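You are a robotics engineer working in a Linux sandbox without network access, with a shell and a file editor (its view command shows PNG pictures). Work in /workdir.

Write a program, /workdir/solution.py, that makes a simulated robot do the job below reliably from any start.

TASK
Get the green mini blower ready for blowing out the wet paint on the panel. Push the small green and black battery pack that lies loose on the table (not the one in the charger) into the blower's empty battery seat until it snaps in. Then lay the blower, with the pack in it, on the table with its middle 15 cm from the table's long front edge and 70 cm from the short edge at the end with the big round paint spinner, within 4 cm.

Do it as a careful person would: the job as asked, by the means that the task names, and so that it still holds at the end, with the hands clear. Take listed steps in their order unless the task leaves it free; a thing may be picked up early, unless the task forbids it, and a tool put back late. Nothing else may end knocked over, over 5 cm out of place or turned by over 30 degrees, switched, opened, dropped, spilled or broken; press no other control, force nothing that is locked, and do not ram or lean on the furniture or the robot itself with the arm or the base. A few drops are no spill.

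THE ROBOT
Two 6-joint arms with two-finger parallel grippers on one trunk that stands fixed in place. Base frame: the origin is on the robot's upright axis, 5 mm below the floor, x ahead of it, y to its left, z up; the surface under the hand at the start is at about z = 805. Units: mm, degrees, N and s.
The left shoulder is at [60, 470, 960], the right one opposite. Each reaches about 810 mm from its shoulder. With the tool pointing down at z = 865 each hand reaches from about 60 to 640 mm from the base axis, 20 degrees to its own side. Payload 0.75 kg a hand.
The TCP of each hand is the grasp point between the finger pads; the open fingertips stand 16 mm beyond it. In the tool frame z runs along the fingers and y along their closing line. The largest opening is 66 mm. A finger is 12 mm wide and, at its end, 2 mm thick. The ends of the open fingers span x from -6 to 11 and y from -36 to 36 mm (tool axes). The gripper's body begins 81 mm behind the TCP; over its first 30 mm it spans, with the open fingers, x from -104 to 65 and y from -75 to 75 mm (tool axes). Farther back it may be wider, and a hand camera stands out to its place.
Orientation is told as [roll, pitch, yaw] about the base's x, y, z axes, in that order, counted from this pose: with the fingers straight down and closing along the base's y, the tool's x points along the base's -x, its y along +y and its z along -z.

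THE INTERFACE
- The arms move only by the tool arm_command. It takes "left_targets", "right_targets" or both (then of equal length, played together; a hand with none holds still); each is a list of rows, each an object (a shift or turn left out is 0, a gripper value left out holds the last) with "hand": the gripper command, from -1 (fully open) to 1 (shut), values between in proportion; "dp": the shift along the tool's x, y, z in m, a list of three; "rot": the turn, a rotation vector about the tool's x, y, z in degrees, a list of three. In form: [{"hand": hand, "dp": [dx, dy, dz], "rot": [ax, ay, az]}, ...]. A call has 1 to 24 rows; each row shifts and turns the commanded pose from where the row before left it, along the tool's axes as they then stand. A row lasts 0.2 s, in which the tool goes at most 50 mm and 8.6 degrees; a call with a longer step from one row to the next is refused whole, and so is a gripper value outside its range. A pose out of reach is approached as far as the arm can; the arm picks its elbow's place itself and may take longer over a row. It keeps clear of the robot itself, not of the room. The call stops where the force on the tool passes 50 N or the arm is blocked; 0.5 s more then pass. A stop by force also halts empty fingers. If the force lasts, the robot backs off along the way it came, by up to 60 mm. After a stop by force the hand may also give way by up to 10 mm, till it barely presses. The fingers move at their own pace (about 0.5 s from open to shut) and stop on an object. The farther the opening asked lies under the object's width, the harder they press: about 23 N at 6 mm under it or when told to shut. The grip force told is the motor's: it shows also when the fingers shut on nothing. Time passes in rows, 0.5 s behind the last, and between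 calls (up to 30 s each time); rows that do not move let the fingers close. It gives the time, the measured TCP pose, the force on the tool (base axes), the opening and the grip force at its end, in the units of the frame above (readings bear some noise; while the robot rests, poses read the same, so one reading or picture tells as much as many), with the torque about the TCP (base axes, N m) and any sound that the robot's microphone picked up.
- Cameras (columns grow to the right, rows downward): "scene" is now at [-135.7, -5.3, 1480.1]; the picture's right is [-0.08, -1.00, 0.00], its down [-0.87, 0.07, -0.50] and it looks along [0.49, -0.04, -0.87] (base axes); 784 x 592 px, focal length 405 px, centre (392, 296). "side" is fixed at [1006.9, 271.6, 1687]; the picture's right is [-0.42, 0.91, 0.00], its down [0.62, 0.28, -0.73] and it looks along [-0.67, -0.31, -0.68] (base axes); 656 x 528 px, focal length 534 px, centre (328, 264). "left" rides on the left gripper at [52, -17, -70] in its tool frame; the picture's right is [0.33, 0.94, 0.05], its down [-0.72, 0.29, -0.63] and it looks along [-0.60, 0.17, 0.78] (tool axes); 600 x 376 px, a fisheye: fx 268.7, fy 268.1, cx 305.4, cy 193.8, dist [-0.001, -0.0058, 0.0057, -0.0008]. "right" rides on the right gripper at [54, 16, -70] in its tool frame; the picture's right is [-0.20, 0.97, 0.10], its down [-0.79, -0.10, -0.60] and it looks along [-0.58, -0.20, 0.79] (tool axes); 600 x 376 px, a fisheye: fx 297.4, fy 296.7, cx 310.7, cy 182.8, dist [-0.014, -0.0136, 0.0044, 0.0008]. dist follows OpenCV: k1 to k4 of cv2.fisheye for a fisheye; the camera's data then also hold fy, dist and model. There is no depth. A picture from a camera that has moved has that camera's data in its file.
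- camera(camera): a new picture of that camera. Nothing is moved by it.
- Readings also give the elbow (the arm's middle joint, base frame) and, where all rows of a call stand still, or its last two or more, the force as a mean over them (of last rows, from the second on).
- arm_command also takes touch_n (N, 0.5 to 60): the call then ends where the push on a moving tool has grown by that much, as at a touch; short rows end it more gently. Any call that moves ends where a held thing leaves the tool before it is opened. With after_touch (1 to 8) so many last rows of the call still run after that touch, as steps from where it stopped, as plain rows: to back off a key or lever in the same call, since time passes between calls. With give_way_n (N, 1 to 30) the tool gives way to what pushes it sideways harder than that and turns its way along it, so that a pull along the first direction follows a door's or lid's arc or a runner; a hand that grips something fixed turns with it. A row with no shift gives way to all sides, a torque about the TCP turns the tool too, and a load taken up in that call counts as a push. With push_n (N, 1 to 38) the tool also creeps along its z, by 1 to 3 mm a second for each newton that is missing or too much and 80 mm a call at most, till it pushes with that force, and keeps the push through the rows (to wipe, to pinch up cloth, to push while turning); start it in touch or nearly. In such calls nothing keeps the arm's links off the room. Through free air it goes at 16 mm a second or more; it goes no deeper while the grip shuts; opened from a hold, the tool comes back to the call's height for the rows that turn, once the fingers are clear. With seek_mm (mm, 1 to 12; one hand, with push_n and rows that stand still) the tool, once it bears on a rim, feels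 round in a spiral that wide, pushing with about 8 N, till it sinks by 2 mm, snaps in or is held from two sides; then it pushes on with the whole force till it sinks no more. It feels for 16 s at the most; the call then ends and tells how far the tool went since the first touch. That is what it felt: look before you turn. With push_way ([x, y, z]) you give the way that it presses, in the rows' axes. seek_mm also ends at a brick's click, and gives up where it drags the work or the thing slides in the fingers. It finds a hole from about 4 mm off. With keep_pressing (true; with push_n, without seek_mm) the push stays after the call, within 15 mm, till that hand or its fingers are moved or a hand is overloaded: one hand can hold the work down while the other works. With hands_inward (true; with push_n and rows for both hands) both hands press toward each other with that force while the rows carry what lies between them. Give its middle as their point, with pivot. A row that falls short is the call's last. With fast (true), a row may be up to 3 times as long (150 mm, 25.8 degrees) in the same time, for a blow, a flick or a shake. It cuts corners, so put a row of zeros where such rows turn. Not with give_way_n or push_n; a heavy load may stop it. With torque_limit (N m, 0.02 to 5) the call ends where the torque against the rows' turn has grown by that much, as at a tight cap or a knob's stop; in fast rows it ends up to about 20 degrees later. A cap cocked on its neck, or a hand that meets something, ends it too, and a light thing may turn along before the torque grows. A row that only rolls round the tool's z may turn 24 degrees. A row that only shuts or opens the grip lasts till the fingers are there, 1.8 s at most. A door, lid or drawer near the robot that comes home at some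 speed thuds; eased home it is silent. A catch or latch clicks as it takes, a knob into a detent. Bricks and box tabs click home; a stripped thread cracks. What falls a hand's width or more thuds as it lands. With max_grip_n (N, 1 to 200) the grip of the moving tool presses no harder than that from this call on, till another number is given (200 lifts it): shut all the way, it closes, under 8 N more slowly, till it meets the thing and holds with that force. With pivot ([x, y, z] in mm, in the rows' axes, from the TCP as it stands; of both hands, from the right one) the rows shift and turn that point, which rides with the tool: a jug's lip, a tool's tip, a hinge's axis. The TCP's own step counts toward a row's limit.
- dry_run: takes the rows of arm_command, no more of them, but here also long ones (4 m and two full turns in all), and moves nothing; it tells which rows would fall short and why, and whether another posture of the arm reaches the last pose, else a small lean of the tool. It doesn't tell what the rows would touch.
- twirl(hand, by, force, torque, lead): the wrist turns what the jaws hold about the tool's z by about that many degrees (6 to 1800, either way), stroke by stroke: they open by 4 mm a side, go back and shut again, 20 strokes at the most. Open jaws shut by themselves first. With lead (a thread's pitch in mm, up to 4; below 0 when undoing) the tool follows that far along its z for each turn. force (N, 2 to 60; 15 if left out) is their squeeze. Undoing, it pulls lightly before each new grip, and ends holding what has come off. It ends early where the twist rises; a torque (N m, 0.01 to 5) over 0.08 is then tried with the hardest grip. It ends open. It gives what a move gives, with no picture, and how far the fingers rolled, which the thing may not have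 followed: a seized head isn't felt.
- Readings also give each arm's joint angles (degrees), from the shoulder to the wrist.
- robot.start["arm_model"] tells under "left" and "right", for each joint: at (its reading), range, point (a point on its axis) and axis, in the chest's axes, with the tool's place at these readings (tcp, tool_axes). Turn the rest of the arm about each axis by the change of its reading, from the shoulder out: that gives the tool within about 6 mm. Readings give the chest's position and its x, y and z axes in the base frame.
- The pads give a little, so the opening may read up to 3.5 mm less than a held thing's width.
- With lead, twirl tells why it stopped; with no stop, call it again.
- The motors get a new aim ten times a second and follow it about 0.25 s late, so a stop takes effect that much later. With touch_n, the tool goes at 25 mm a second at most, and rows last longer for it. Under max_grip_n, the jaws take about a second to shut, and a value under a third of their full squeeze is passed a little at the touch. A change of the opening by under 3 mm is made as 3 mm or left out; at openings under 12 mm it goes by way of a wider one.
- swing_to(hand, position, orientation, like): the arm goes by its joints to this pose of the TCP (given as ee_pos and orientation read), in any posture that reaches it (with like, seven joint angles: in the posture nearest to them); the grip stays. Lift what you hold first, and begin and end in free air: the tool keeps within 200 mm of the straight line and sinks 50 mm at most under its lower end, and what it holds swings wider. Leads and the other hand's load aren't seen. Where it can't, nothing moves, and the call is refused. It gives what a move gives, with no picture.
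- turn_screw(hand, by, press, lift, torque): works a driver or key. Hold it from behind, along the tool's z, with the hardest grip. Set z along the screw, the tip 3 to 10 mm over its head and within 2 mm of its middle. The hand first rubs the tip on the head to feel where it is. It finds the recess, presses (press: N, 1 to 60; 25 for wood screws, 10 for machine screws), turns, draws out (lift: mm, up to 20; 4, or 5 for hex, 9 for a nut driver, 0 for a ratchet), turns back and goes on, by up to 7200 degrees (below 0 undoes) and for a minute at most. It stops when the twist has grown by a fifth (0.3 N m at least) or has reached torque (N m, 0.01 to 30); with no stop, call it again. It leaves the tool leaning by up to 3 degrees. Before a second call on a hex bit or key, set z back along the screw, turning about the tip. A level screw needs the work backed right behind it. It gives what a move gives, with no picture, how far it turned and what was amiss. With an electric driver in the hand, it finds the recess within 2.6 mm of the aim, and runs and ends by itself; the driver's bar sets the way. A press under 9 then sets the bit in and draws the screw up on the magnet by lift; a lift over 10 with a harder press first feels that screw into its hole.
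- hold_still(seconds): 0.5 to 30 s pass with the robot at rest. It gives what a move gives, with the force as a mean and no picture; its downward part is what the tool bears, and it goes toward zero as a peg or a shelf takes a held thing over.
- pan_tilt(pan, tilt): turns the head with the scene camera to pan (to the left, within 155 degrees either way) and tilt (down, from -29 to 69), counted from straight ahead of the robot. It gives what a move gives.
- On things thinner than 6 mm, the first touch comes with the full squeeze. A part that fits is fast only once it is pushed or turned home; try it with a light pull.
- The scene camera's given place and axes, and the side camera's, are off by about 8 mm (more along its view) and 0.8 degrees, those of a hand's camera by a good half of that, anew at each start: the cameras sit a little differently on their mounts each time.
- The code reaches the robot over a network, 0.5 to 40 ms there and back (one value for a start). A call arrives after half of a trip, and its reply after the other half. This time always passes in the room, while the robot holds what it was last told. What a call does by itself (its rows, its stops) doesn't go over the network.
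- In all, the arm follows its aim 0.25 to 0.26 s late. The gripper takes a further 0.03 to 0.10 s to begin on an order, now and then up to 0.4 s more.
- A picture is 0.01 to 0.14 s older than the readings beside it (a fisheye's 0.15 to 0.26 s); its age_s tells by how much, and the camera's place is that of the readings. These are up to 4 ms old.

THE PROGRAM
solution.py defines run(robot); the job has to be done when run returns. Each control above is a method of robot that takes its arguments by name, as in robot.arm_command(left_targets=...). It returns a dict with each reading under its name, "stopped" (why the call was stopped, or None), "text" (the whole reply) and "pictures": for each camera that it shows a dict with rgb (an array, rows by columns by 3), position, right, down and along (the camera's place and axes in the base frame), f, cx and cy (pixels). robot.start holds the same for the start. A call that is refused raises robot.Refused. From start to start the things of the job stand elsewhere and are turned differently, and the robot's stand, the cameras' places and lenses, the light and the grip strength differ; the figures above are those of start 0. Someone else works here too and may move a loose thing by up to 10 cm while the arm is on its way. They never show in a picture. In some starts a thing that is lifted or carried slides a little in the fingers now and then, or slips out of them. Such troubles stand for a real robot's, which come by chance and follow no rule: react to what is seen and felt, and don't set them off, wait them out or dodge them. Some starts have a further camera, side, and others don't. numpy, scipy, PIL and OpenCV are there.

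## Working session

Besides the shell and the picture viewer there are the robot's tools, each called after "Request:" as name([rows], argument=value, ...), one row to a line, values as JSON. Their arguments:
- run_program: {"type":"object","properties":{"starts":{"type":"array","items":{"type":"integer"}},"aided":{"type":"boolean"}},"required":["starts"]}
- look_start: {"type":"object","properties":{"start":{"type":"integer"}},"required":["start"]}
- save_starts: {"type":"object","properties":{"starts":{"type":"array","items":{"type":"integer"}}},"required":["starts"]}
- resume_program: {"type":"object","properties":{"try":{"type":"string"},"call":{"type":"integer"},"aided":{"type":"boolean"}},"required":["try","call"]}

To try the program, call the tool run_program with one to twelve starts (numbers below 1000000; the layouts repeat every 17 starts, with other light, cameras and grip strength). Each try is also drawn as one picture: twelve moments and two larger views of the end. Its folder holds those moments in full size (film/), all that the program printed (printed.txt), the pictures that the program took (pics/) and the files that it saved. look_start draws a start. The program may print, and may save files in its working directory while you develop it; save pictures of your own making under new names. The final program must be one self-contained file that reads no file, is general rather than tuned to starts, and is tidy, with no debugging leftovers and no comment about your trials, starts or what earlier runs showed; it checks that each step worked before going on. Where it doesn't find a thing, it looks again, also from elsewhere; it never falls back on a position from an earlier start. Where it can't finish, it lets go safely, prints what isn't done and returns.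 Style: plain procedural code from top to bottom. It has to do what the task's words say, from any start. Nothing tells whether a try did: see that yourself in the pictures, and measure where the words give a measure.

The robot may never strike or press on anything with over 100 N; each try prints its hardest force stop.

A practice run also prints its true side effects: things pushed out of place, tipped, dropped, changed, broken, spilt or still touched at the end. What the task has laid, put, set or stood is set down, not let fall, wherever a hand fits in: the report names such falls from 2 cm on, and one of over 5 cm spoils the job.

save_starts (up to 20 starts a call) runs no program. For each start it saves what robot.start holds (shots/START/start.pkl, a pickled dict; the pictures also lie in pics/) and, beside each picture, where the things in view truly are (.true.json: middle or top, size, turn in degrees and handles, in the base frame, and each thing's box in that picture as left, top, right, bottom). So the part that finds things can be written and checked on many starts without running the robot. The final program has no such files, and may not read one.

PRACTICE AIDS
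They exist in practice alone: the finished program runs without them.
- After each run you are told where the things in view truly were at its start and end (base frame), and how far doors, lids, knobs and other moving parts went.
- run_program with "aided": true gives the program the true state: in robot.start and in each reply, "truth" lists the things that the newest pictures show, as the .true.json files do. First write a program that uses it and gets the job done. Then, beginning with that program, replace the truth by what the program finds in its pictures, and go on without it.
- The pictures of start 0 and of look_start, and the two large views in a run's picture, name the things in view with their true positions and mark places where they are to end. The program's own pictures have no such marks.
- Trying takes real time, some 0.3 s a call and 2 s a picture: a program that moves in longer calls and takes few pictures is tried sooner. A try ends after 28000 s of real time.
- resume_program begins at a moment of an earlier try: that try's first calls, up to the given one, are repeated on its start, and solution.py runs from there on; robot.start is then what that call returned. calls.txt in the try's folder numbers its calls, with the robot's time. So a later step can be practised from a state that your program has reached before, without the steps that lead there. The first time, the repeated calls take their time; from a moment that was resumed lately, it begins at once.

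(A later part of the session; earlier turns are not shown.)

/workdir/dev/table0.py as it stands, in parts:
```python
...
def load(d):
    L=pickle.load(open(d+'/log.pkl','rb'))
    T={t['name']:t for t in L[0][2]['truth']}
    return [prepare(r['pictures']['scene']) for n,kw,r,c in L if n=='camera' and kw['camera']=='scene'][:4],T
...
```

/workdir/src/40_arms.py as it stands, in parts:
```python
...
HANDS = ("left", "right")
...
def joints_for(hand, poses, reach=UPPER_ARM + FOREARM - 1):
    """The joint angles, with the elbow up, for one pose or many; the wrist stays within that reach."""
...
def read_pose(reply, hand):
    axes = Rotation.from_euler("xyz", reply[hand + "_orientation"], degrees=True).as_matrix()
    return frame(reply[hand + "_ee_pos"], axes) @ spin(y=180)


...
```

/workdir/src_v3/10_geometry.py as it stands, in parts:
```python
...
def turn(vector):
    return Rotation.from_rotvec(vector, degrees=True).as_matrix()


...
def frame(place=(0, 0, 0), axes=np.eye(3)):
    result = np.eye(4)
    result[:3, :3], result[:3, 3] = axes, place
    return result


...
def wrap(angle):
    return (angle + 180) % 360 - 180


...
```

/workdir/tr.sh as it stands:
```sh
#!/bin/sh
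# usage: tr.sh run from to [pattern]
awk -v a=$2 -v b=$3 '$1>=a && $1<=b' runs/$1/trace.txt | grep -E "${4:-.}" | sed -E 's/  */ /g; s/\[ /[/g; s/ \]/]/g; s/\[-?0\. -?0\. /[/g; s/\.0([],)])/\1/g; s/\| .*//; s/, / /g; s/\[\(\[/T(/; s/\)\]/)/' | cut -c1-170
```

Request:
run_program(starts=[43,44,45,46,47,48,49,50], aided=true)

```text
start 43: the program ran to its end; ended at 857 s after 548 calls; force stops 0; side effects: none; picture: runs/028_start43/film.png
truly, at the start (base frame, mm): mini blower middle [418.0, -25.0, 835.0], turned 96.0 degrees; pouring table front top [383.0, -53.0, 804.0], turned -89.0 degrees; blower switch middle [377.0, -55.0, 858.0], turned to 8.0 degrees (shut 8.0, open -8.0); blower impeller middle [416.0, -56.0, 860.0], turned to -0.0 degrees (shut 0.0, open 360.0); bottle cap middle [594.0, 303.0, 987.0], turned -50.0 degrees; battery pack middle [411.0, -224.0, 825.0], turned -113.0 degrees; washing-up liquid bottle middle [594.0, 303.0, 898.0], turned -50.0 degrees; wet painted panel middle [712.0, 16.0, 821.0], turned -63.0 degrees
truly, at the end (base frame, mm): mini blower middle [399.0, 174.0, 835.0], turned 53.0 degrees; pouring table front top [383.0, -53.0, 804.0], turned -89.0 degrees
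truly, parts that move: blower switch turns from 8 (shut) to -8 (open) degrees: 8 at the start, 8 to 8 on the way, 8 at the end; blower impeller turns from 0 (shut) to 360 (open) degrees: -0 at the start, -0 to -0 on the way, -0 at the end
Setback: the blower is no longer where it was
Setback: test drop
Setback: stopped in row 5 (right hand): the held thing left the tool; the commanded pose is now the measured one
Setback: the pack has slid too far down to be pushed in
Setback: stopped in row 12 (left hand): the held thing left the tool; the commanded pose is now the measured one
The pack is snapped in and the blower lies on its place.

start 44: the program ran to its end; ended at 839 s after 550 calls; force stops 0; side effects: none; picture: runs/028_start44/film.png
truly, at the start (base frame, mm): mini blower middle [583.0, -15.0, 830.0], turned 27.0 degrees; pouring table front top [535.0, -12.0, 799.0], turned -97.0 degrees; blower switch middle [540.0, 12.0, 854.0], turned to 8.0 degrees (shut 8.0, open -8.0); blower impeller middle [554.0, -25.0, 855.0], turned to -0.0 degrees (shut 0.0, open 360.0); battery pack middle [533.0, -180.0, 820.0], turned -40.0 degrees
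truly, at the end (base frame, mm): mini blower middle [584.0, 201.0, 830.0], turned -36.0 degrees; pouring table front top [535.0, -12.0, 799.0], turned -97.0 degrees
truly, parts that move: blower switch turns from 8 (shut) to -8 (open) degrees: 8 at the start, 8 to 8 on the way, 8 at the end; blower impeller turns from 0 (shut) to 360 (open) degrees: -0 at the start, -0 to -0 on the way, -0 at the end; kitchen scale tare button slides from 0 (shut) to 2 (open) mm: -0 at the start, -0 to -0 on the way, -0 at the end; spinner speed dial turns from 0 (shut) to 180 (open) degrees: 0 at the start, 0 to 0 on the way, 0 at the end
Setback: stopped in row 5 (right hand): the held thing left the tool; the commanded pose is now the measured one
Setback: the blower is no longer where it was
Setback: stopped in row 9 (right hand): the held thing left the tool; the commanded pose is now the measured one
Setback: test drop
Setback: the pack has slid too far down to be pushed in
The pack is snapped in and the blower lies on its place.

start 45: the program ran to its end; ended at 620 s after 394 calls; force stops 0; side effects: none; picture: runs/028_start45/film.png
truly, at the start (base frame, mm): mini blower middle [447.0, 43.0, 834.0], turned 96.0 degrees; pouring table front top [400.0, 44.0, 804.0], turned -96.0 degrees; blower switch middle [406.0, 13.0, 858.0], turned to 8.0 degrees (shut 8.0, open -8.0); battery pack middle [397.0, -125.0, 825.0], turned -84.0 degrees; blower impeller middle [446.0, 12.0, 859.0], turned to -0.0 degrees (shut 0.0, open 360.0); bottle cap middle [497.0, 477.0, 986.0], turned -44.0 degrees; washing-up liquid bottle middle [497.0, 477.0, 898.0], turned -44.0 degrees; funnel middle [717.0, 390.0, 866.0], turned -106.0 degrees; crimson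 paint pot middle [596.0, -310.0, 828.0], turned -36.0 degrees
truly, at the end (base frame, mm): mini blower middle [444.0, 248.0, 834.0], turned 19.0 degrees; pouring table front top [400.0, 44.0, 804.0], turned -96.0 degrees; bottle cap middle [497.0, 477.0, 986.0], turned -44.0 degrees; blower switch middle [405.0, 280.0, 858.0], turned to 8.0 degrees (shut 8.0, open -8.0); washing-up liquid bottle middle [497.0, 477.0, 898.0], turned -44.0 degrees; blower impeller middle [414.0, 242.0, 859.0], turned to -0.0 degrees (shut 0.0, open 360.0)
truly, parts that move: blower switch turns from 8 (shut) to -8 (open) degrees: 8 at the start, 8 to 8 on the way, 8 at the end; blower impeller turns from 0 (shut) to 360 (open) degrees: -0 at the start, -0 to -0 on the way, -0 at the end; kitchen scale tare button slides from 0 (shut) to 2 (open) mm: -0 at the start, -0 to -0 on the way, -0 at the end
Setback: stopped in row 11 (right hand): the held thing left the tool; the commanded pose is now the measured one
Setback: test drop
Setback: the pack has slid too far down to be pushed in
The pack is snapped in and the blower lies on its place.

start 46: the program ran to its end; ended at 437 s after 283 calls; force stops 0; side effects: none; picture: runs/028_start46/film.png
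truly, at the start (base frame, mm): mini blower middle [384.0, -75.0, 840.0], turned -80.0 degrees; pouring table front top [383.0, -24.0, 810.0], turned -87.0 degrees; blower impeller middle [383.0, -44.0, 865.0], turned to -0.0 degrees (shut 0.0, open 360.0); blower switch middle [423.0, -41.0, 864.0], turned to 8.0 degrees (shut 8.0, open -8.0); battery pack middle [400.0, -211.0, 831.0], turned -74.0 degrees
truly, at the end (base frame, mm): mini blower middle [394.0, 197.0, 840.0], turned 3.0 degrees; pouring table front top [383.0, -24.0, 810.0], turned -87.0 degrees; blower switch middle [366.0, 239.0, 864.0], turned to 8.0 degrees (shut 8.0, open -8.0); blower impeller middle [364.0, 200.0, 865.0], turned to 0.0 degrees (shut 0.0, open 360.0)
truly, parts that move: blower impeller turns from 0 (shut) to 360 (open) degrees: -0 at the start, -0 to -0 on the way, 0 at the end; blower switch turns from 8 (shut) to -8 (open) degrees: 8 at the start, 8 to 8 on the way, 8 at the end; spinner speed dial turns from 0 (shut) to 180 (open) degrees: 0 at the start, 0 to 0 on the way, 0 at the end
Setback: the blower is no longer where it was
Setback: test drop
The pack is snapped in and the blower lies on its place.

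start 47: the program ran to its end; ended at 696 s after 481 calls; force stops 1, the hardest at 50 N; side effects: none; picture: runs/028_start47/film.png
truly, at the start (base frame, mm): mini blower middle [371.0, -60.0, 840.0], turned 108.0 degrees; pouring table front top [362.0, -37.0, 809.0], turned -91.0 degrees; blower switch middle [338.0, -98.0, 863.0], turned to 8.0 degrees (shut 8.0, open -8.0); blower impeller middle [377.0, -90.0, 865.0], turned to -0.0 degrees (shut 0.0, open 360.0); battery pack middle [370.0, -213.0, 830.0], turned -42.0 degrees; crimson paint pot middle [590.0, -371.0, 833.0], turned -31.0 degrees
truly, at the end (base frame, mm): mini blower middle [388.0, 181.0, 840.0], turned 94.0 degrees; pouring table front top [362.0, -37.0, 809.0], turned -91.0 degrees; bottle cap middle [406.0, 553.0, 987.0], turned 60.0 degrees; pouring medium bottle middle [406.0, 553.0, 901.0], turned 60.0 degrees
truly, parts that move: blower switch turns from 8 (shut) to -8 (open) degrees: 8 at the start, 8 to 8 on the way, 8 at the end; blower impeller turns from 0 (shut) to 360 (open) degrees: -0 at the start, -0.1 to -0 on the way, -0.1 at the end; spinner speed dial turns from 0 (shut) to 180 (open) degrees: 0 at the start, 0 to 0 on the way, 0 at the end
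Setback: test drop
Setback: stopped in row 5 (right hand): the force on the tool passed its limit at 50 N (the readings are from after the stop); the commanded pose is now the measured one
Setback: the right hand does not come to rest at the blower
Setback: the fingers missed the blower
Setback: the fingers missed the blower
Setback: stopped in row 6 (left hand): the held thing left the tool; the commanded pose is now the measured one
The pack is snapped in and the blower lies on its place.

start 48: the program ran to its end; ended at 492 s after 321 calls; force stops 0; side effects: none; picture: runs/028_start48/film.png
truly, at the start (base frame, mm): mini blower middle [438.0, 14.0, 822.0], turned -70.0 degrees; pouring table front top [391.0, -92.0, 791.0], turned -86.0 degrees; blower impeller middle [432.0, 44.0, 846.0], turned to -0.0 degrees (shut 0.0, open 360.0); blower switch middle [470.0, 54.0, 845.0], turned to 8.0 degrees (shut 8.0, open -8.0); battery pack middle [426.0, -283.0, 812.0], turned -57.0 degrees; bottle cap middle [640.0, -210.0, 976.0], turned 162.0 degrees; washing-up liquid bottle middle [640.0, -210.0, 888.0], turned 162.0 degrees
truly, at the end (base frame, mm): mini blower middle [395.0, 126.0, 822.0], turned -10.0 degrees; pouring table front top [391.0, -92.0, 791.0], turned -86.0 degrees
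truly, parts that move: blower impeller turns from 0 (shut) to 360 (open) degrees: -0 at the start, -0 to -0 on the way, -0 at the end; blower switch turns from 8 (shut) to -8 (open) degrees: 8 at the start, 8 to 8 on the way, 8 at the end
Setback: test drop
The pack is snapped in and the blower lies on its place.

start 49: the program ran to its end; ended at 716 s after 457 calls; force stops 0; side effects: none; picture: runs/028_start49/film.png
truly, at the start (base frame, mm): mini blower middle [433.0, -1.0, 834.0], turned 85.0 degrees; pouring table front top [385.0, -69.0, 804.0], turned -86.0 degrees; battery pack middle [427.0, -247.0, 825.0], turned -49.0 degrees; blower switch middle [388.0, -24.0, 858.0], turned to 8.0 degrees (shut 8.0, open -8.0); blower impeller middle [427.0, -31.0, 859.0], turned to -0.0 degrees (shut 0.0, open 360.0); crimson paint pot middle [643.0, -380.0, 828.0], turned -26.0 degrees; crimson paint lid middle [643.0, -380.0, 809.0], turned -26.0 degrees; thin white paint pot middle [739.0, -371.0, 829.0], turned 44.0 degrees; white paint cup middle [636.0, -536.0, 854.0], turned -86.0 degrees; thin white paint lid middle [739.0, -371.0, 809.0], turned 44.0 degrees; bottle cap middle [593.0, 319.0, 986.0], turned -159.0 degrees; magenta paint pot middle [803.0, -352.0, 830.0], turned -152.0 degrees; washing-up liquid bottle middle [593.0, 319.0, 898.0], turned -159.0 degrees; magenta paint lid middle [803.0, -352.0, 809.0], turned -152.0 degrees; mixing cup middle [766.0, -492.0, 846.0], turned -44.0 degrees
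truly, at the end (base frame, mm): mini blower middle [390.0, 146.0, 834.0], turned 44.0 degrees; pouring table front top [385.0, -69.0, 804.0], turned -86.0 degrees
truly, parts that move: blower switch turns from 8 (shut) to -8 (open) degrees: 8 at the start, 8 to 8 on the way, 8 at the end; blower impeller turns from 0 (shut) to 360 (open) degrees: -0 at the start, -0 to -0 on the way, 0 at the end
Setback: test drop
Setback: the pack is no longer where it was
Setback: stopped in row 5 (right hand): the held thing left the tool; the commanded pose is now the measured one
The pack is snapped in and the blower lies on its place.

start 50: the program ran to its end; ended at 1486 s after 963 calls; force stops 0; side effects: none; picture: runs/028_start50/film.png
truly, at the start (base frame, mm): mini blower middle [410.0, 83.0, 832.0], turned -103.0 degrees; pouring table front top [386.0, 42.0, 802.0], turned -87.0 degrees; bottle cap middle [441.0, 525.0, 984.0], turned -2.0 degrees; battery pack middle [415.0, -141.0, 823.0], turned -108.0 degrees; blower impeller middle [420.0, 112.0, 857.0], turned to -0.0 degrees (shut 0.0, open 360.0); blower switch middle [458.0, 99.0, 856.0], turned to 8.0 degrees (shut 8.0, open -8.0); washing-up liquid bottle middle [441.0, 525.0, 896.0], turned -2.0 degrees
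truly, at the end (base frame, mm): mini blower middle [413.0, -14.0, 832.0], turned -2.0 degrees; pouring table front top [386.0, 42.0, 802.0], turned -87.0 degrees; bottle cap middle [441.0, 525.0, 984.0], turned -2.0 degrees; washing-up liquid bottle middle [441.0, 525.0, 896.0], turned -2.0 degrees
truly, parts that move: blower impeller turns from 0 (shut) to 360 (open) degrees: -0 at the start, -0 to -0 on the way, -0 at the end; blower switch turns from 8 (shut) to -8 (open) degrees: 8 at the start, 8 to 8 on the way, 8 at the end
Setback: stopped in row 11 (left hand): the held thing left the tool; the commanded pose is now the measured one
Setback: stopped in row 1 (left hand): the held thing left the tool; the commanded pose is now the measured one
Setback: the right hand does not come to rest at the blower
Setback: test drop
Setback: the pack caught on the seat's rim
Setback: the right hand does not come to rest at the pack
Setback: the right hand does not come to rest at the pack
Setback: the right hand does not come to rest at the pack
Setback: the right hand does not come to rest at the pack
Setback: the right hand does not come to rest at the pack
Setback: the right hand does not come to rest at the pack
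Setback: the right hand does not come to rest at the pack
Setback: the right hand does not come to rest at the pack
Setback: the right hand does not come to rest at the pack
Setback: the right hand does not come to rest at the pack
Setback: the right hand does not come to rest at the pack
Setback: the right hand does not come to rest at the pack
Setback: the right hand does not come to rest at the pack
Setback: the right hand does not come to rest at the pack
Setback: the right hand does not come to rest at the pack
Setback: the right hand does not come to rest at the pack
Setback: the right hand does not come to rest at the pack
Not done: the pack is not snapped in, and the blower has not been laid on its place.
```

```bash
cd /workdir && grep -h MODE runs/028_*/trace.txt | tr '\n' ' '; echo; ./tr.sh 028_start50 100 420 'TAKE|SETB|HEARD|MODE|seat |hold|sink|bear|press|let_go|straigh|track' | cut -c1-160 | awk 'NR<=135' | tail -100
```

```text
115 MODE 1 227 MODE 2 172 MODE 3 120 MODE 0 93 MODE 2 97 MODE 4 88 MODE 1 206 MODE 3 
195 track right pack 0.99 [414. -137.3 801.] [-105.8] skew [-1. 1.8] T(415 -141 823] -108 0)
197 track right pack 0.97 [413.9 -137.3 801.4] [-105.6] skew [-0.9 1.7] T(415 -141 823] -108 0)
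200 hold 1.00 slid [-0.1 0.4 1.5] [-0.1 0.7 0.1] T(423 -135 847] -109 1)
202 hold 0.99 slid [-0.2 0.5 1.2] [-0.3 0.3 0.] T(401 -122 840] -74 1)
204 hold 0.98 slid [-0.2 0.6 1.] [-0.2 -0. -0.1] T(387 -108 841] -38 1)
206 hold 0.96 slid [-0.2 -0.1 2.6] [0. 0.7 0.2] T(371 -94 837] -3 2)
206 MODE 3
208 hold 0.91 slid [-0.1 -0. 2.3] [0.1 0.9 0.4] T(375 -123 838] -2 32)
209 !! SETBACK next_step test drop
218 seat votes -33/37 None TRUE mid [-1. -88. -20.] tilt 88
218 track right blower 0.96 [380.2 -9.8 798.8] [-0.6] skew [0.6 1.8] T(412 -19 832] -2 0)
226 TAKE pack right width 40 lean 43 roll 0 cost 3.4 [374.7 -120.9 806.8] [87.6 -12.9 -12.9] -> [435.3 -175.7 798.8] [42.7]
229 track right pack 1.00 [370.3 -125.8 806.6] [87.5 -13.3 -13.3] skew [0.7 1.6] T(368 -145 810] -18 88)
231 track right pack 1.00 [370. -125.4 806.8] [87.5 -13.4 -13.4] skew [0.7 1.6] T(368 -145 810] -18 88)
233 track right pack 1.00 [369.3 -125.6 806.6] [87.6 -13.2 -13.2] skew [0.7 1.6] T(368 -145 810] -18 88)
235 track right pack 1.00 [369.2 -125.6 806.6] [87.6 -13.2 -13.1] skew [0.7 1.6] T(368 -145 810] -18 88)
238 track right pack 0.97 [369.1 -125.4 806.4] [87.6 -13.2 -13.2] skew [0.7 1.6] T(368 -145 810] -18 88)
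240 track right pack 0.99 [369. -125.1 805.9] [87.6 -13.1 -13.1] skew [0.7 1.6] T(368 -145 810] -18 88)
243 hold 0.95 slid [0.1 2.4 1.] [4.3 -0.5 -0.3] T(365 -145 822] -18 83)
245 hold 0.96 slid [0.1 2.5 1.] [4.2 -0.5 -0.2] T(383 -160 823] 1 59)
247 hold 0.99 slid [0.1 2.7 1.1] [4.2 -0.5 -0.1] T(409 -172 829] 22 29)
249 hold 0.99 slid [0.2 2.8 1.] [3.9 -0.4 -0.3] T(433 -184 836] 42 2)
257 sink True tips-seat [61.8 -122.3 14.6] z 836.1 F [-5.6 -7.1 8.3] short 28.5
257 let_go
271 seat votes -38/38 None TRUE mid [66. -125. -8.] tilt 0
271 track right blower 0.96 [380.2 -9.6 798.9] [-0.7] skew [0.6 1.8] T(412 -19 832] -2 0)
280 seat votes -28/28 None TRUE mid [66. -125. -8.] tilt 0
280 track right blower 0.95 [380.4 -9.8 798.8] [-0.6] skew [0.5 1.7] T(412 -19 832] -2 0)
280 TAKE pack right width 41 lean 0 roll 0 cost 3.4 [434.4 -181. 801.3] [44.7] -> [371.4 -92.5 798.9] [-0.7]
282 track right pack 0.85 [434.5 -179.3 801.4] [44.6] skew [1.1 1.6] T(434 -184 823] 43 0)
284 track right pack 0.93 [434.6 -179.5 801.3] [44.9] skew [1.3 1.8] T(434 -184 823] 43 0)
286 track right pack 0.95 [434.5 -179.6 801.3] [44.7] skew [1.4 1.7] T(434 -184 823] 43 0)
289 track right pack 1.00 [434.5 -180.2 801.3] [44.9] skew [1.2 1.6] T(434 -184 823] 43 0)
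291 track right pack 1.00 [434.3 -180. 801.1] [44.9] skew [1.2 1.7] T(434 -184 823] 43 0)
293 track right pack 1.00 [434.4 -179.8 801.4] [44.9] skew [1.2 1.6] T(434 -184 823] 43 0)
295 track right pack 1.00 [434.7 -179.9 801.6] [45.2] skew [1.4 1.2] T(434 -184 823] 43 0)
297 track right pack 0.96 [434.6 -180.6 801.5] [44.9] skew [0.9 1.4] T(434 -184 823] 43 0)
299 track right pack 0.96 [434.5 -180.7 801.6] [44.8] skew [0.8 1.5] T(434 -184 823] 43 0)
301 track right pack 1.00 [434.4 -180.3 801.6] [45.] skew [1. 1.6] T(434 -184 823] 43 0)
303 track right pack 1.00 [434.2 -179.9 801.2] [45.1] skew [1.1 1.4] T(434 -184 823] 43 0)
305 track right pack 1.00 [434.4 -180.2 801.3] [45.] skew [1. 1.3] T(434 -184 823] 43 0)
308 hold 0.99 slid [-0.1 1. -0.] [-0.8 -0.4 -0.1] T(444 -176 847] 43 2)
310 hold 0.93 slid [-0.2 1.3 -0.6] [-0.9 -0.1 0.] T(401 -128 840] 16 1)
312 hold 0.92 slid [-0.1 0.3 1.5] [-0.4 0.4 0.2] T(377 -92 839] -3 1)
314 hold 0.99 slid [-0. 0.9 0.3] [-0.6 0.5 0.2] T(377 -94 866] -3 1)
316 hold 0.93 slid [0.2 0.5 4.1] [-0.7 -0.2 0.] T(377 -61 864] -2 1)
316 track right blower 0.91 [379.7 -9.5 799.8] [-0.4] skew [0.3 1.4] T(412 -19 832] -2 0)
316 pack-seat [4.1 -4.2 33.6] [0. 0.5 -0.1]
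318 hold 0.95 slid [0.1 0.5 4.2] [-0.7 -0.3 0.1] T(375 -60 867] -2 0)
318 track right blower 0.94 [379.4 -9.4 799.9] [-0.5] skew [0.2 1.5] T(412 -19 832] -2 0)
318 pack-seat [2.5 -3.7 36.6] [0.1 -0. -0.1]
320 hold 0.96 slid [0.2 0.6 4.] [-0.7 -0.3 0.] T(374 -56 863] -2 0)
320 track right blower 0.90 [379.8 -9.5 799.8] [-0.5] skew [0.2 1.4] T(412 -19 832] -2 0)
320 pack-seat [0.9 0.1 32.5] [0.2 -0.3 -0.]
322 hold 0.97 slid [0.2 0.4 4.3] [-0.6 -0.1 0.1] T(375 -57 863] -2 0)
322 track right blower 0.92 [379.6 -9.6 799.7] [-0.4] skew [0.2 1.5] T(412 -19 832] -2 0)
322 pack-seat [2.2 -0.1 32.4] [0.1 -0.6 -0.2]
324 hold 0.96 slid [0.1 0.5 4.2] [-0.6 -0.3 0.1] T(376 -56 863] -2 1)
324 track right blower 0.91 [379.6 -9.3 799.7] [-0.5] skew [0.3 1.6] T(412 -19 832] -2 0)
324 pack-seat [2.9 0.7 32.2] [0.8 0.1 -0.1]
326 hold 0.96 slid [0.1 0.5 4.2] [-0.7 -0.2 0.1] T(376 -56 862] -2 1)
326 track right blower 0.93 [379.5 -9.6 799.9] [-0.5] skew [0.2 1.6] T(412 -19 832] -2 0)
326 pack-seat [3. 0.6 31.7] [0.4 -0.4 -0.1]
328 hold 0.99 slid [0.2 0.4 4.3] [-0.6 -0.1 0.1] T(375 -54 863] -2 1)
328 track right blower 0.92 [379.8 -9.6 799.8] [-0.5] skew [0.2 1.5] T(412 -19 832] -2 0)
328 pack-seat [2.6 2.3 32.3] [0.5 -0.7 -0.1]
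330 hold 0.95 slid [-0. 0.3 4.6] [-0.6 -0.5 -0.1] T(376 -54 865] -2 1)
330 track right blower 0.91 [379.8 -9.4 799.8] [-0.4] skew [0.2 1.5] T(412 -19 832] -2 0)
330 pack-seat [3.1 2.6 33.9] [0.7 -0.1 0.]
336 sink False tips-seat [3.9 3.1 62.3] z 886.3 F [4.4 6.4 4.2] short 7.8
342 sink True tips-seat [4.7 6.9 59.3] z 883.3 F [11.6 14.7 8.1] short 9.8
342 !! SETBACK put_pack_in the pack caught on the seat's rim
345 sink True tips-seat [11.4 -30.6 68.5] z 892.5 F [-5.4 -6.3 2.6] short 69.4
345 let_go
355 seat votes -8/8 None TRUE mid [33. -30. -8.] tilt 0
355 track right blower 0.94 [381.1 -4.8 799.1] [-0.5] skew [-0.3 1.2] T(413 -14 832] -2 0)
363 seat votes -14/14 None TRUE mid [33. -30. -8.] tilt 0
363 track right blower 0.88 [380.3 -3.5 799.3] [-0.8] skew [0. 1.6] T(413 -14 832] -2 0)
363 TAKE pack right width 41 lean -0 roll -0 cost 2.6 [403.6 -80.6 799.1] [3.1] -> [370.5 -88.2 798.7] [-1.2]
365 track right pack 0.82 [405. -78. 800.6] [3.6] skew [0.9 1.4] T(405 -83 823] 2 0)
367 track right pack 0.86 [404.8 -78.8 800.5] [4.4] skew [0.8 1.4] T(405 -83 823] 2 0)
369 track right pack 0.91 [404.7 -78.8 800.5] [4.5] skew [1. 1.3] T(405 -83 823] 2 0)
372 track right pack 0.99 [404.6 -79.5 800.9] [4.5] skew [0.5 1.2] T(405 -83 823] 2 0)
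374 track right pack 0.98 [404.6 -79.7 800.9] [4.3] skew [0.2 1.2] T(405 -83 823] 2 0)
376 track right pack 1.00 [404.3 -79.6 801.] [4.5] skew [0.4 1.4] T(405 -83 823] 2 0)
378 track right pack 0.97 [404.5 -79.4 800.8] [4.4] skew [0.4 1.3] T(405 -83 823] 2 0)
380 track right pack 0.99 [404.7 -79.4 800.9] [4.4] skew [0.5 1.3] T(405 -83 823] 2 0)
380 !! SETBACK home_in the right hand does not come to rest at the pack
390 seat votes 1/1 None TRUE mid [33. -30. -8.] tilt 0
390 track right blower 0.86 [380.8 -4. 799.5] [-0.8] skew [0.4 1.5] T(413 -14 832] -2 0)
398 seat votes -5/5 None TRUE mid [33. -30. -8.] tilt 0
398 track right blower 0.90 [380.7 -3.8 799.2] [-1.] skew [0.6 1.7] T(413 -14 832] -2 0)
398 TAKE pack right width 41 lean -0 roll -0 cost 2.7 [403.4 -80. 798.7] [3.1] -> [370.5 -87.7 798.6] [-1.3]
400 track right pack 0.80 0.80 [404.7 -77.8 800.3] [3.8] skew [0.9 1.4] T(405 -83 823] 2 0)
402 track right pack 0.86 [404.7 -78.3 800.3] [4.7] skew [1.2 1.3] T(405 -83 823] 2 0)
404 track right pack 0.92 [404.9 -78.7 800.6] [4.4] skew [0.9 1.2] T(405 -83 823] 2 0)
407 track right pack 0.98 [404.6 -79.4 800.8] [4.4] skew [0.5 1.1] T(405 -83 823] 2 0)
409 track right pack 1.00 [404.6 -79.5 800.3] [4.5] skew [0.4 1.2] T(405 -83 823] 2 0)
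411 track right pack 0.99 [404.5 -79.4 800.9] [4.3] skew [0.4 1.1] T(405 -83 823] 2 0)
413 track right pack 0.97 [404.5 -79.4 800.8] [4.3] skew [0.4 1.2] T(405 -83 823] 2 0)
```

```bash
cd /workdir && cat dev/jl.py; python3 dev/jl.py 028_start50 364 380 2>&1 | cut -c1-220
```

```text
exec(open('/workdir/dev/lib.py').read())
run_,a,b=sys.argv[1],int(sys.argv[2]),int(sys.argv[3])
L=pickle.load(open(f'/workdir/runs/{run_}/log.pkl','rb'))
aim={h:read_pose(L[0][2],h) for h in HANDS}
for i,(n,k,r) in enumerate(L):
    for h in HANDS:
        if h+'_targets' in k:
            for row in k[h+'_targets']: aim[h]=aim[h]@frame(np.array(row.get('dp',[0,0,0]))*1000,turn(row.get('rot',[0,0,0])))
            if r['stopped']: aim[h]=read_pose(r,h)
            if a<=i<=b:
                q=joints_for(h,read_pose(r,h));A=joints_for(h,aim[h])
                print(i,h[0],len(k[h+'_targets']),read_pose(r,h)[:3,3].round(1),'q',q,'aim-q',wrap(A-q),'F',np.round(r[h+'_ft_force']),r['stopped'] or '')
364 r 11 [407.1 -70.8 933.4] q [ 49.27  48.    48.04  -0.73  82.98 -44.05] aim-q [-0.04 -1.23  4.14 -0.71 -2.55  0.62] F [3. 3. 6.] 
366 r 8 [407.6 -66.8 886.8] q [ 49.64  51.2   51.34  -1.09  77.12 -43.93] aim-q [ 0.1  -1.09  3.77 -0.8  -2.18  0.6 ] F [4. 3. 6.] 
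368 r 5 [407.1 -70.3 881.4] q [ 49.56  51.18  52.44  -1.45  76.52 -44.91] aim-q [-0.16 -3.37  4.15 -0.73 -2.79  0.28] F [15. 18.  1.] 
370 r 3 [406.8 -70.3 878.9] q [ 49.53  51.17  52.96  -1.31  75.87 -44.95] aim-q [-0.13 -3.36  3.63 -0.88 -2.15  0.33] F [17. 20. -1.] 
371 r 6 [408.5 -71.5 866.1] q [ 49.5   51.18  55.48  -1.86  72.28 -44.46] aim-q [-0.11 -2.29  2.84 -0.5  -1.79  0.47] F [ 7.  6. -0.] 
373 r 4 [405.8 -69.3 864.7] q [ 49.47  51.09  55.91  -0.75  71.73 -44.7 ] aim-q [-0.23 -3.07  2.98 -0.48 -1.73  0.1 ] F [15. 19. -2.] 
375 r 3 [407.1 -71.  864.1] q [ 49.27  50.98  56.23  -0.82  71.44 -44.87] aim-q [-0.18 -3.31  3.05 -0.9  -1.88  0.35] F [17. 20. -1.] 
377 r 3 [406.2 -70.4 864. ] q [ 49.6   51.06  56.11  -1.41  71.62 -44.77] aim-q [-0.06 -3.41  3.18 -0.79 -2.01  0.63] F [12. 12. -4.] 
379 r 3 [406.3 -70.2 864. ] q [ 49.58  51.06  56.11  -1.34  71.56 -44.51] aim-q [-0.4  -3.28  2.99 -0.2  -1.82  0.52] F [12. 14. -5.] 
```

```bash
cd /workdir && python3 dev/jl.py 028_start50 0 200 2>&1 | grep -E '^[0-9]+ r' | sed -E 's/  */ /g' | cut -c1-170 | head -30
```

```text
4 r 22 [ 195.6 -442.1 1192.2] q [ 9.86 -23.92 83.42 1.41 119.37 10.45] aim-q [ 2.14 -0.47 0.26 -1.26 0.29 1.45] F [ 9. 4. 10.] 
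26 r 21 [ 420.9 -158.8 937.7] q [ 34.72 33.21 73.42 15.69 68.5 -75.21] aim-q [ 0.19 0.75 0.1 -0.41 0.01 -0.18] F [3. 1. 7.] 
28 r 22 [ 194.4 -443.9 1191.9] q [ 10.55 -25.39 84.28 0.34 117.9 10.99] aim-q [ 2.7 -0.23 0.09 -1.56 0.2 2.06] F [9. 4. 9.] 
58 r 21 [ 422.2 -155.6 936.2] q [ 35.51 33.16 73.64 14.35 67.07 -74.97] aim-q [-0.03 -0.09 1.36 -0.61 -0.95 0.05] F [2. 1. 7.] 
60 r 22 [ 196.9 -442.2 1192.7] q [ 11.15 -24.68 83.73 0.26 118.05 11.56] aim-q [ 2.29 -0.88 0.6 -1.63 0.12 1.61] F [8. 0. 8.] 
85 r 24 [329.4 14.8 952.6] q [63.16 42.32 55.67 -6.72 67.2 19.76] aim-q [ 0.27 -0.14 1.67 -0.87 -0.92 0.49] F [ 0. -0. 4.] 
86 r 4 [329.5 15.8 938.2] q [63.23 42.84 57.64 -6.95 64.45 20.1 ] aim-q [ 0.2 -0.03 1.78 -0.79 -0.84 0.53] F [2. 3. 7.] 
88 r 24 [ 242.4 -416.3 1191.7] q [ 15.86 -16.77 79.33 0.57 113.96 11.67] aim-q [ 1.43 -1.94 1.41 -1.22 0.15 1.01] F [ 9. 4. 10.] 
89 r 4 [ 199.7 -441.7 1192.5] q [ 9.5 -23.76 83.29 1.59 118.42 9.85] aim-q [ 2.69 -1.46 0.85 -1.59 0.19 2.15] F [ 7. 4. 10.] 
93 r 23 [ 429.8 -152.9 935. ] q [ 34.42 37.33 67.29 15.93 73.45 -90.1 ] aim-q [ 0.1 -0.28 1.64 -0.82 -0.82 -0.1 ] F [2. 2. 6.] 
95 r 21 [328.3 21. 918.5] q [61.93 47.8 51.95 -1.76 69.49 1.93] aim-q [ 0.26 -0.44 2.4 -0.81 -1.22 0.5 ] F [3. 4. 7.] 
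97 r 8 [331.8 28.9 872.1] q [61.69 52.15 53.2 -0.87 63.87 1.85] aim-q [-0.14 -0.68 2.91 -0.56 -1.76 0.57] F [1. 4. 6.] 
99 r 4 [330.7 25.2 864.3] q [61.62 52.17 54.64 -0.91 62.91 2.11] aim-q [-0.04 -2.91 2.8 -0.91 -1.59 0.39] F [12. 20. -2.] 
101 r 3 [331.4 23.9 862.6] q [61.59 52.11 55.09 -1.2 62.53 2.02] aim-q [-0.01 -2.85 2.36 -0.61 -1.21 0.48] F [12. 21. -2.] 
102 r 5 [333.4 29.1 849.5] q [61.83 53.61 55.06 -1.77 60.17 2.09] aim-q [ 0.04 -0.52 2.68 -0.52 -1.7 0.47] F [2. 2. 6.] 
104 r 4 [333.4 30. 849.4] q [61.69 53.64 55.06 -1.2 59.92 1.28] aim-q [-0.11 -2.85 2.77 -0.62 -1.74 0.48] F [10. 18. -3.] 
106 r 3 [332.8 28.7 849.1] q [61.71 53.63 55.07 -1.28 60.32 1.72] aim-q [-0.12 -3.07 2.65 -0.88 -1.81 0.76] F [ 4. 9. -6.] 
108 r 3 [333.7 28.9 849.6] q [61.73 53.6 55.07 -1.56 60.17 2.08] aim-q [-0.14 -3.3 2.76 -0.86 -1.93 0.71] F [ 7. 14. -6.] 
110 r 3 [334.4 28.5 849.7] q [61.68 53.59 55.07 -1.67 60.18 2.08] aim-q [-0.1 -3.25 2.7 -0.79 -1.94 0.43] F [ 8. 17. -4.] 
112 r 1 [335.7 28.8 850.2] q [61.58 53.61 54.96 -1.68 60.07 2.09] aim-q [-0.01 -2.92 1.76 -0.79 -1.49 0.46] F [-0. -0. -7.] 
113 r 3 [336.2 29.6 851.1] q [61.57 53.54 54.95 -1.69 59.85 2.1 ] aim-q [-0.01 -2.85 1.77 -0.78 -1.27 0.45] F [ 5. 9. -6.] 
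114 r 13 [335.2 26.1 909.7] q [61.5 48.92 51.86 -1.6 67.06 1.9 ] aim-q [ 0.08 -3.42 2.36 -0.58 -1.51 0.26] F [ 0. -0. -9.] 
115 r 24 [ 261.1 -402.7 1191. ] q [ 18.01 -13.81 77.48 0.56 111.68 9.89] aim-q [ 1.58 -1.89 1.1 -1.4 0.4 1.37] F [9. 3. 8.] 
116 r 5 [ 198.7 -442.8 1189.6] q [ 10.19 -24.82 84.5 0.72 117.24 11.01] aim-q [ 2.02 -1.55 0.81 -1.36 0.39 1.85] F [ 8. 3. 10.] 
120 r 24 [341.9 10. 945. ] q [ 58.17 42.38 57.07 4.32 64.75 -18.4 ] aim-q [ 0.42 -0.42 2.22 -0.93 -1.12 0.59] F [2. 2. 7.] 
121 r 3 [342. 9.6 936.6] q [ 58.14 42.71 58.11 4.37 63.48 -18.64] aim-q [ 0.45 -0.43 2.18 -0.95 -1.18 0.74] F [2. 2. 8.] 
123 r 24 [ 222.2 -428.1 1189.8] q [ 13.34 -20.69 82.21 1.06 115.07 9.77] aim-q [ 1.5 -1.69 0.74 -1.68 0.64 1.41] F [ 8. 3. 10.] 
124 r 3 [ 199.7 -440.6 1189.8] q [ 11.36 -24.31 84.18 0.42 117.5 11.84] aim-q [ 1.08 -1.49 0.55 -1.28 0.62 0.94] F [ 8. 3. 10.] 
128 r 23 [ 429.7 -153.7 935.1] q [ 34.55 37.33 67.16 15.4 73.71 -89.71] aim-q [ 0. -0.42 1.94 -0.6 -1.26 -0.26] F [3. 1. 7.] 
130 r 21 [328.9 18.1 918.9] q [61.77 47.34 52.68 -1.86 69.33 1.9 ] aim-q [ 0.31 -0.3 2.24 -0.83 -1.51 0.68] F [2. 4. 6.] 
```

```bash
cd /workdir && cat > dev/drift.py <<'E'
exec(open('/workdir/dev/lib.py').read())
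for run_ in sys.argv[1:]:
    L=pickle.load(open(f'{run_}/log.pkl','rb'))
    aim={h:read_pose(L[0][2],h) for h in HANDS};out={h:[] for h in HANDS};up={h:True for h in HANDS}
    for i,(n,k,r) in enumerate(L):
        for h in HANDS:
            if h+'_targets' in k:
                for row in k[h+'_targets']: aim[h]=aim[h]@frame(np.array(row.get('dp',[0,0,0]))*1000,turn(row.get('rot',[0,0,0])))
                if r['stopped']: aim[h]=read_pose(r,h);out[h].append('S')
                z=r[h+'_ee_pos'][2]
                if z>1150: up[h]=True
                if up[h] and z<1000 and L[i+1][0]=='camera':
                    up[h]=False;d=wrap(joints_for(h,aim[h])-joints_for(h,read_pose(r,h)));out[h].append('%.1f'%d[2])
    print(run_[5:],*[h[0]+': '+' '.join(out[h][:16]) for h in HANDS])
E
python3 dev/drift.py runs/028_* runs/024_* runs/021_*; python3 - <<'E'
import pickle
L=pickle.load(open('/workdir/runs/028_start50/log.pkl','rb'))
for i in (28,58): print(L[i][2]['text'][:1500]);print(L[i][2].keys())
E
```

```text
028_start43 l: 0.1 -0.0 0.1 S 0.5 0.9 r: 0.9 0.7 0.6 0.5 0.3 1.0 0.4 S -0.1 -0.1 -0.1 0.5 0.2 -0.7 0.3 0.3
028_start44 l: 1.2 1.8 r: 0.1 -0.3 S 0.4 0.1 0.3 0.2 S 0.1 0.4 0.7 0.7 0.8 0.5 1.2 1.0
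028_start45 l: 0.5 -1.5 0.5 1.3 r: 0.3 0.3 0.3 S 0.3 0.6 0.4 0.5 0.7 0.3 0.3 0.8 0.0 0.4 -0.1
028_start46 l: -1.8 0.5 r: 0.2 0.7 0.7 0.4 0.4 0.2 0.9 0.3 0.7 0.9
028_start47 l: 1.2 2.2 2.7 S 0.6 -0.2 r: 0.5 0.8 -0.0 0.5 S 0.6 0.7 0.5 1.5 -0.2 0.8 0.5 0.5 0.6
028_start48 l: 0.6 0.4 r: 0.3 0.9 0.3 0.3 0.4 0.4 0.4 0.8 0.6 0.0
028_start49 l:  r: 0.7 0.2 0.2 0.7 0.6 0.1 0.6 0.0 0.4 0.5 -0.3 0.1 -0.1 0.1 0.4 0.1
028_start50 l: 0.0 -0.4 S 0.3 1.4 S r: 0.1 1.4 1.8 1.6 2.2 1.9 2.1 2.0 3.0 1.9 3.1 2.2 2.8 3.7 2.4 3.3
024_start34 l: 0.1 -0.4 r: 0.5 0.7 0.3 0.3 0.2
024_start35 l: -0.6 0.4 r: 0.7 0.4 1.1 0.6 -0.5 -0.1 0.1
024_start37 l: 0.6 0.8 0.6 1.5 0.8 0.5 r: 0.2 0.2 -0.2 -0.0 0.9
024_start38 l: 0.2 r: 0.4 S 0.3 0.1 S 0.1 0.3 0.9 0.5 0.6 0.4
024_start39 l: 0.5 0.6 -0.2 -0.2 0.8 r: -0.1 -0.1 0.7 0.4 0.5 0.2
024_start40 l: 0.3 0.6 r: 0.3 0.7 1.0 0.8 0.9
024_start41 l: 1.6 r: 0.6 0.6 S 0.1 0.6 0.1 0.4 0.4 0.1 -0.1 -0.3 -0.0 -0.2 -0.5 -0.4 -0.1
024_start42 l: 1.4 r: 0.4 0.3 S -0.4 -0.2 -0.7 -0.5 S 0.3 0.4 0.1 -0.1
021_start19 l: 0.3 r: 0.2 0.2 0.4 S 0.3 0.1 0.3 0.5 0.2 0.2 0.0 0.2 0.2 0.3 0.0 -0.2
021_start21 l: 0.4 r: 0.8 0.6 0.6 0.6 0.7
021_start23 l: 0.1 r: 0.4 -0.1 0.5 0.2 0.3
021_start24 l:  r: 1.0 0.1 -0.0 0.3 0.1 -0.1
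021_start26 l: -0.1 -0.1 0.2 r: 0.7 0.3 0.4 0.5
021_start27 l: 0.4 0.3 r: 0.3 0.8 1.0 0.0 0.6 0.4 0.9 0.4 0.7 0.4 0.2 0.4 1.1
021_start29 l: 0.7 S -0.4 1.1 r: -0.3 0.9 0.2 0.5 0.9 0.9
021_start31 l: 0.5 0.2 r: 0.2 0.1 0.4 0.4
021_start32 l: 0.4 0.3 r: 0.1 0.3 0.3 0.6 1.1 0.4
021_start33 l: 0.6 -0.2 -0.6 0.2 r: -0.1 0.3 0.4 0.4 0.7 1.1
t: 53.5
left_ee_pos: [194.8, 441.9, 1193.0]
left_orientation: [-1.9, -1.9, 0.1]
left_ft_force: [7.6, -2.5, 9.6]
left_mean force: [6.82, -2.91, 8.8]
left_moment: [0.03, -0.43, 0.09]
left_finger_gap: 65.9
left_grip_force: 0.1
left_joint angles: [9.6, -35.8, 0.0, 94.8, 1.8, 118.9, 10.5]
left_elbow: [-64.9, 490.8, 1237.9]
right_ee_pos: [194.4, -443.9, 1191.9]
right_orientation: [0.9, -3.1, -0.3]
right_ft_force: [8.7, 3.6, 9.3]
right_mean force: [7.78, 2.64, 9.55]
right_moment: [0.14, -0.39, 0.08]
right_finger_gap: 65.9
right_grip_force: 0.0
right_joint angles: [10.5, -36.6, 0.0, 95.5, 0.3, 118.0, 10.9]
right_elbow: [-69.1, -494.0, 1236.1]
right joints allow a turn about the tool's z of: [160.0, -180.0]
chest position: [0.2, 0.1, 960.1]
chest axes: [[1.0, 0.0, 0.0], [0.0, 1.0, 0.0], [0.0, 0.0, 1.0]]
head pan, tilt: [-5.1, 51.9]
dict_keys(['stopped', 'text', 't', 'left_ee_pos', 'left_orientation', 'left_ft_force', 'left_mean force', 'left_moment', 'left_finger_gap', 'left_grip_force', 'left_joint angles', 'left_elbow', 'right_ee_pos', 'right_orientation', 'right_ft_force', 'right_mean force', 'right_moment', 'right_finger_gap', 'right_grip_force', 'right_joint angles', 'right_elbow', "right joints allow a turn about the tool's z of", 'chest position', 'chest axes', 'head pan, tilt', 'truth', 'pictures'])
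t: 107.4
left_ee_pos: [195.0, 443.3, 1191.6]
left_orientation: [-2.9, -0.8, -0.3]
left_ft_force: [7.1, -2.5, 9.2]
left_mean force: [6.96, -2.64, 8.97]
left_moment: [0.02, -0.41, 0.11]
left_finger_gap: 65.6
left_grip_force: 0.0
left_joint angles: [7.0, -35.4, 0.0, 94.9, 3.2, 119.4, 8.2]
left_elbow: [-64.2, 484.9, 1238.9]
right_ee_pos: [422.2, -155.6, 936.2]
right_orientation: [-1.8, -14.7, 105.8]
right_ft_force: [2.2, 0.7, 7.4]
right_mean force: [2.47, 0.84, 6.76]
right_moment: [-0.28, 0.3, 0.14]
right_finger_gap: 65.9
right_grip_force: 0.1
right_joint angles: [35.5, 21.9, 0.0, 84.9, 14.3, 67.0, -74.9]
right_elbow: [195.9, -372.8, 1215.9]
right joints allow a turn about the tool's z of: [250.0, -100.0]
chest position: [0.2, 0.1, 960.1]
chest axes: [[1.0, 0.0, 0.0], [0.0, 1.0, 0.0], [0.0, 0.0, 1.0]]
head pan, tilt: [-5.1, 51.9]
dict_keys(['stopped', 'text', 't', 'left_ee_pos', 'left_orientation', 'left_ft_force', 'left_mean force', 'left_moment', 'left_finger_gap', 'left_grip_force', 'left_joint angles', 'left_elbow', 'right_ee_pos', 'right_orientation', 'right_ft_force', 'right_mean force', 'right_moment', 'right_finger_gap', 'right_grip_force', 'right_joint angles', 'right_elbow', "right joints allow a turn about the tool's z of", 'chest position', 'chest axes', 'head pan, tilt', 'truth', 'pictures'])
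```

```bash
cd /workdir && sed -i "s/if r\['stopped'\]: aim\[h\]=read_pose(r,h)/if r['stopped']: aim={g:read_pose(r,g) for g in HANDS}/" dev/drift.py dev/jl.py && python3 dev/drift.py runs/028_start4[3457] runs/028_start50 runs/024_start4[12] runs/024_start37
```

```text
028_start43 l: 0.1 -0.0 -1.1 S 0.5 0.9 r: 0.9 0.7 0.6 0.5 0.3 1.0 0.4 S -0.1 -0.1 -0.1 0.5 0.2 -0.7 0.3 0.3
028_start44 l: 0.2 0.6 r: 0.1 -0.3 S 0.4 0.1 0.3 0.2 S 0.1 0.4 0.7 0.7 0.8 0.5 1.2 1.0
028_start45 l: 0.5 -1.5 -0.1 0.8 r: 0.3 0.3 0.3 S 0.3 0.6 0.4 0.5 0.7 0.3 0.3 0.8 0.0 0.4 -0.1
028_start47 l: 1.2 0.4 0.9 S 0.6 -0.2 r: 0.5 0.8 -0.0 0.5 S 0.6 0.7 0.5 1.5 -0.2 0.8 0.5 0.5 0.6
028_start50 l: 0.0 -0.4 S 0.3 1.4 S r: 0.1 0.6 -0.4 -0.0 0.0 0.3 0.2 0.3 1.0 0.4 1.0 0.8 1.1 1.6 0.5 1.3
024_start41 l: 0.7 r: 0.6 0.6 S 0.1 0.6 0.1 0.4 0.4 0.1 -0.1 -0.3 -0.0 -0.2 -0.5 -0.4 -0.1
024_start42 l: 0.4 r: 0.4 0.3 S -0.4 -0.2 -0.7 -0.5 S 0.3 0.4 0.1 -0.1
024_start37 l: 0.6 0.8 0.6 1.5 0.8 0.5 r: 0.2 0.2 -0.2 -0.0 0.9
```

```bash
cd /workdir && sed 's/\[:16\]/[:70]/' dev/drift.py > /tmp/d.py && python3 /tmp/d.py runs/028_start50 runs/024_start41; python3 dev/jl.py 028_start50 364 380 2>&1 | sed -E 's/  */ /g' | cut -c1-170; sed -n 27,28p runs/028_start50/calls.txt | cut -c1-600
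```

```text
028_start50 l: 0.0 -0.4 S 0.3 1.4 S r: 0.1 0.6 -0.4 -0.0 0.0 0.3 0.2 0.3 1.0 0.4 1.0 0.8 1.1 1.6 0.5 1.3 1.5 1.3 1.0 0.6 0.9 1.6 1.7 1.9 0.8 1.3 1.4 1.9 1.3 1.6 0.9 1.9 1.2 1.2 1.0 1.8 1.3 1.2 1.0 1.0 1.3 1.5 1.0 1.3 1.6 1.6
024_start41 l: 0.7 r: 0.6 0.6 S 0.1 0.6 0.1 0.4 0.4 0.1 -0.1 -0.3 -0.0 -0.2 -0.5 -0.4 -0.1 -0.2 -0.3 -0.4 0.1 0.2 0.3 0.1 -0.2 0.2 0.1 0.0 -0.3 -0.2 0.2 0.3 0.2 0.1 0.2 -0.3 0.3 -0.2 0.2 0.4 0.1 0.4 0.4 -0.1 0.4 0.4 0.5 0.3 0.5
364 r 11 [407.1 -70.8 933.4] q [ 49.27 48. 48.04 -0.73 82.98 -44.05] aim-q [-0.1 -0.62 1.73 0.46 -1.41 0.21] F [3. 3. 6.] 
366 r 8 [407.6 -66.8 886.8] q [ 49.64 51.2 51.34 -1.09 77.12 -43.93] aim-q [ 0.14 -0.59 1.46 0.39 -1.05 0.14] F [4. 3. 6.] 
368 r 5 [407.1 -70.3 881.4] q [ 49.56 51.18 52.44 -1.45 76.52 -44.91] aim-q [-0.15 -2.88 1.9 0.47 -1.71 -0.19] F [15. 18. 1.] 
370 r 3 [406.8 -70.3 878.9] q [ 49.53 51.17 52.96 -1.31 75.87 -44.95] aim-q [-0.13 -2.87 1.38 0.33 -1.06 -0.15] F [17. 20. -1.] 
371 r 6 [408.5 -71.5 866.1] q [ 49.5 51.18 55.48 -1.86 72.28 -44.46] aim-q [-0.06 -1.85 0.66 0.73 -0.72 -0.02] F [ 7. 6. -0.] 
373 r 4 [405.8 -69.3 864.7] q [ 49.47 51.09 55.91 -0.75 71.73 -44.7 ] aim-q [-0.19 -2.63 0.82 0.75 -0.66 -0.38] F [15. 19. -2.] 
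375 r 3 [407.1 -71. 864.1] q [ 49.27 50.98 56.23 -0.82 71.44 -44.87] aim-q [-0.14 -2.88 0.9 0.34 -0.83 -0.14] F [17. 20. -1.] 
377 r 3 [406.2 -70.4 864. ] q [ 49.6 51.06 56.11 -1.41 71.62 -44.77] aim-q [-0.02 -2.98 1.03 0.44 -0.96 0.12] F [12. 12. -4.] 
379 r 3 [406.3 -70.2 864. ] q [ 49.58 51.06 56.11 -1.34 71.56 -44.51] aim-q [-0.36 -2.85 0.84 1.03 -0.77 0.03] F [12. 14. -5.] 
27 44.8 s camera
28 53.5 s arm_command
```

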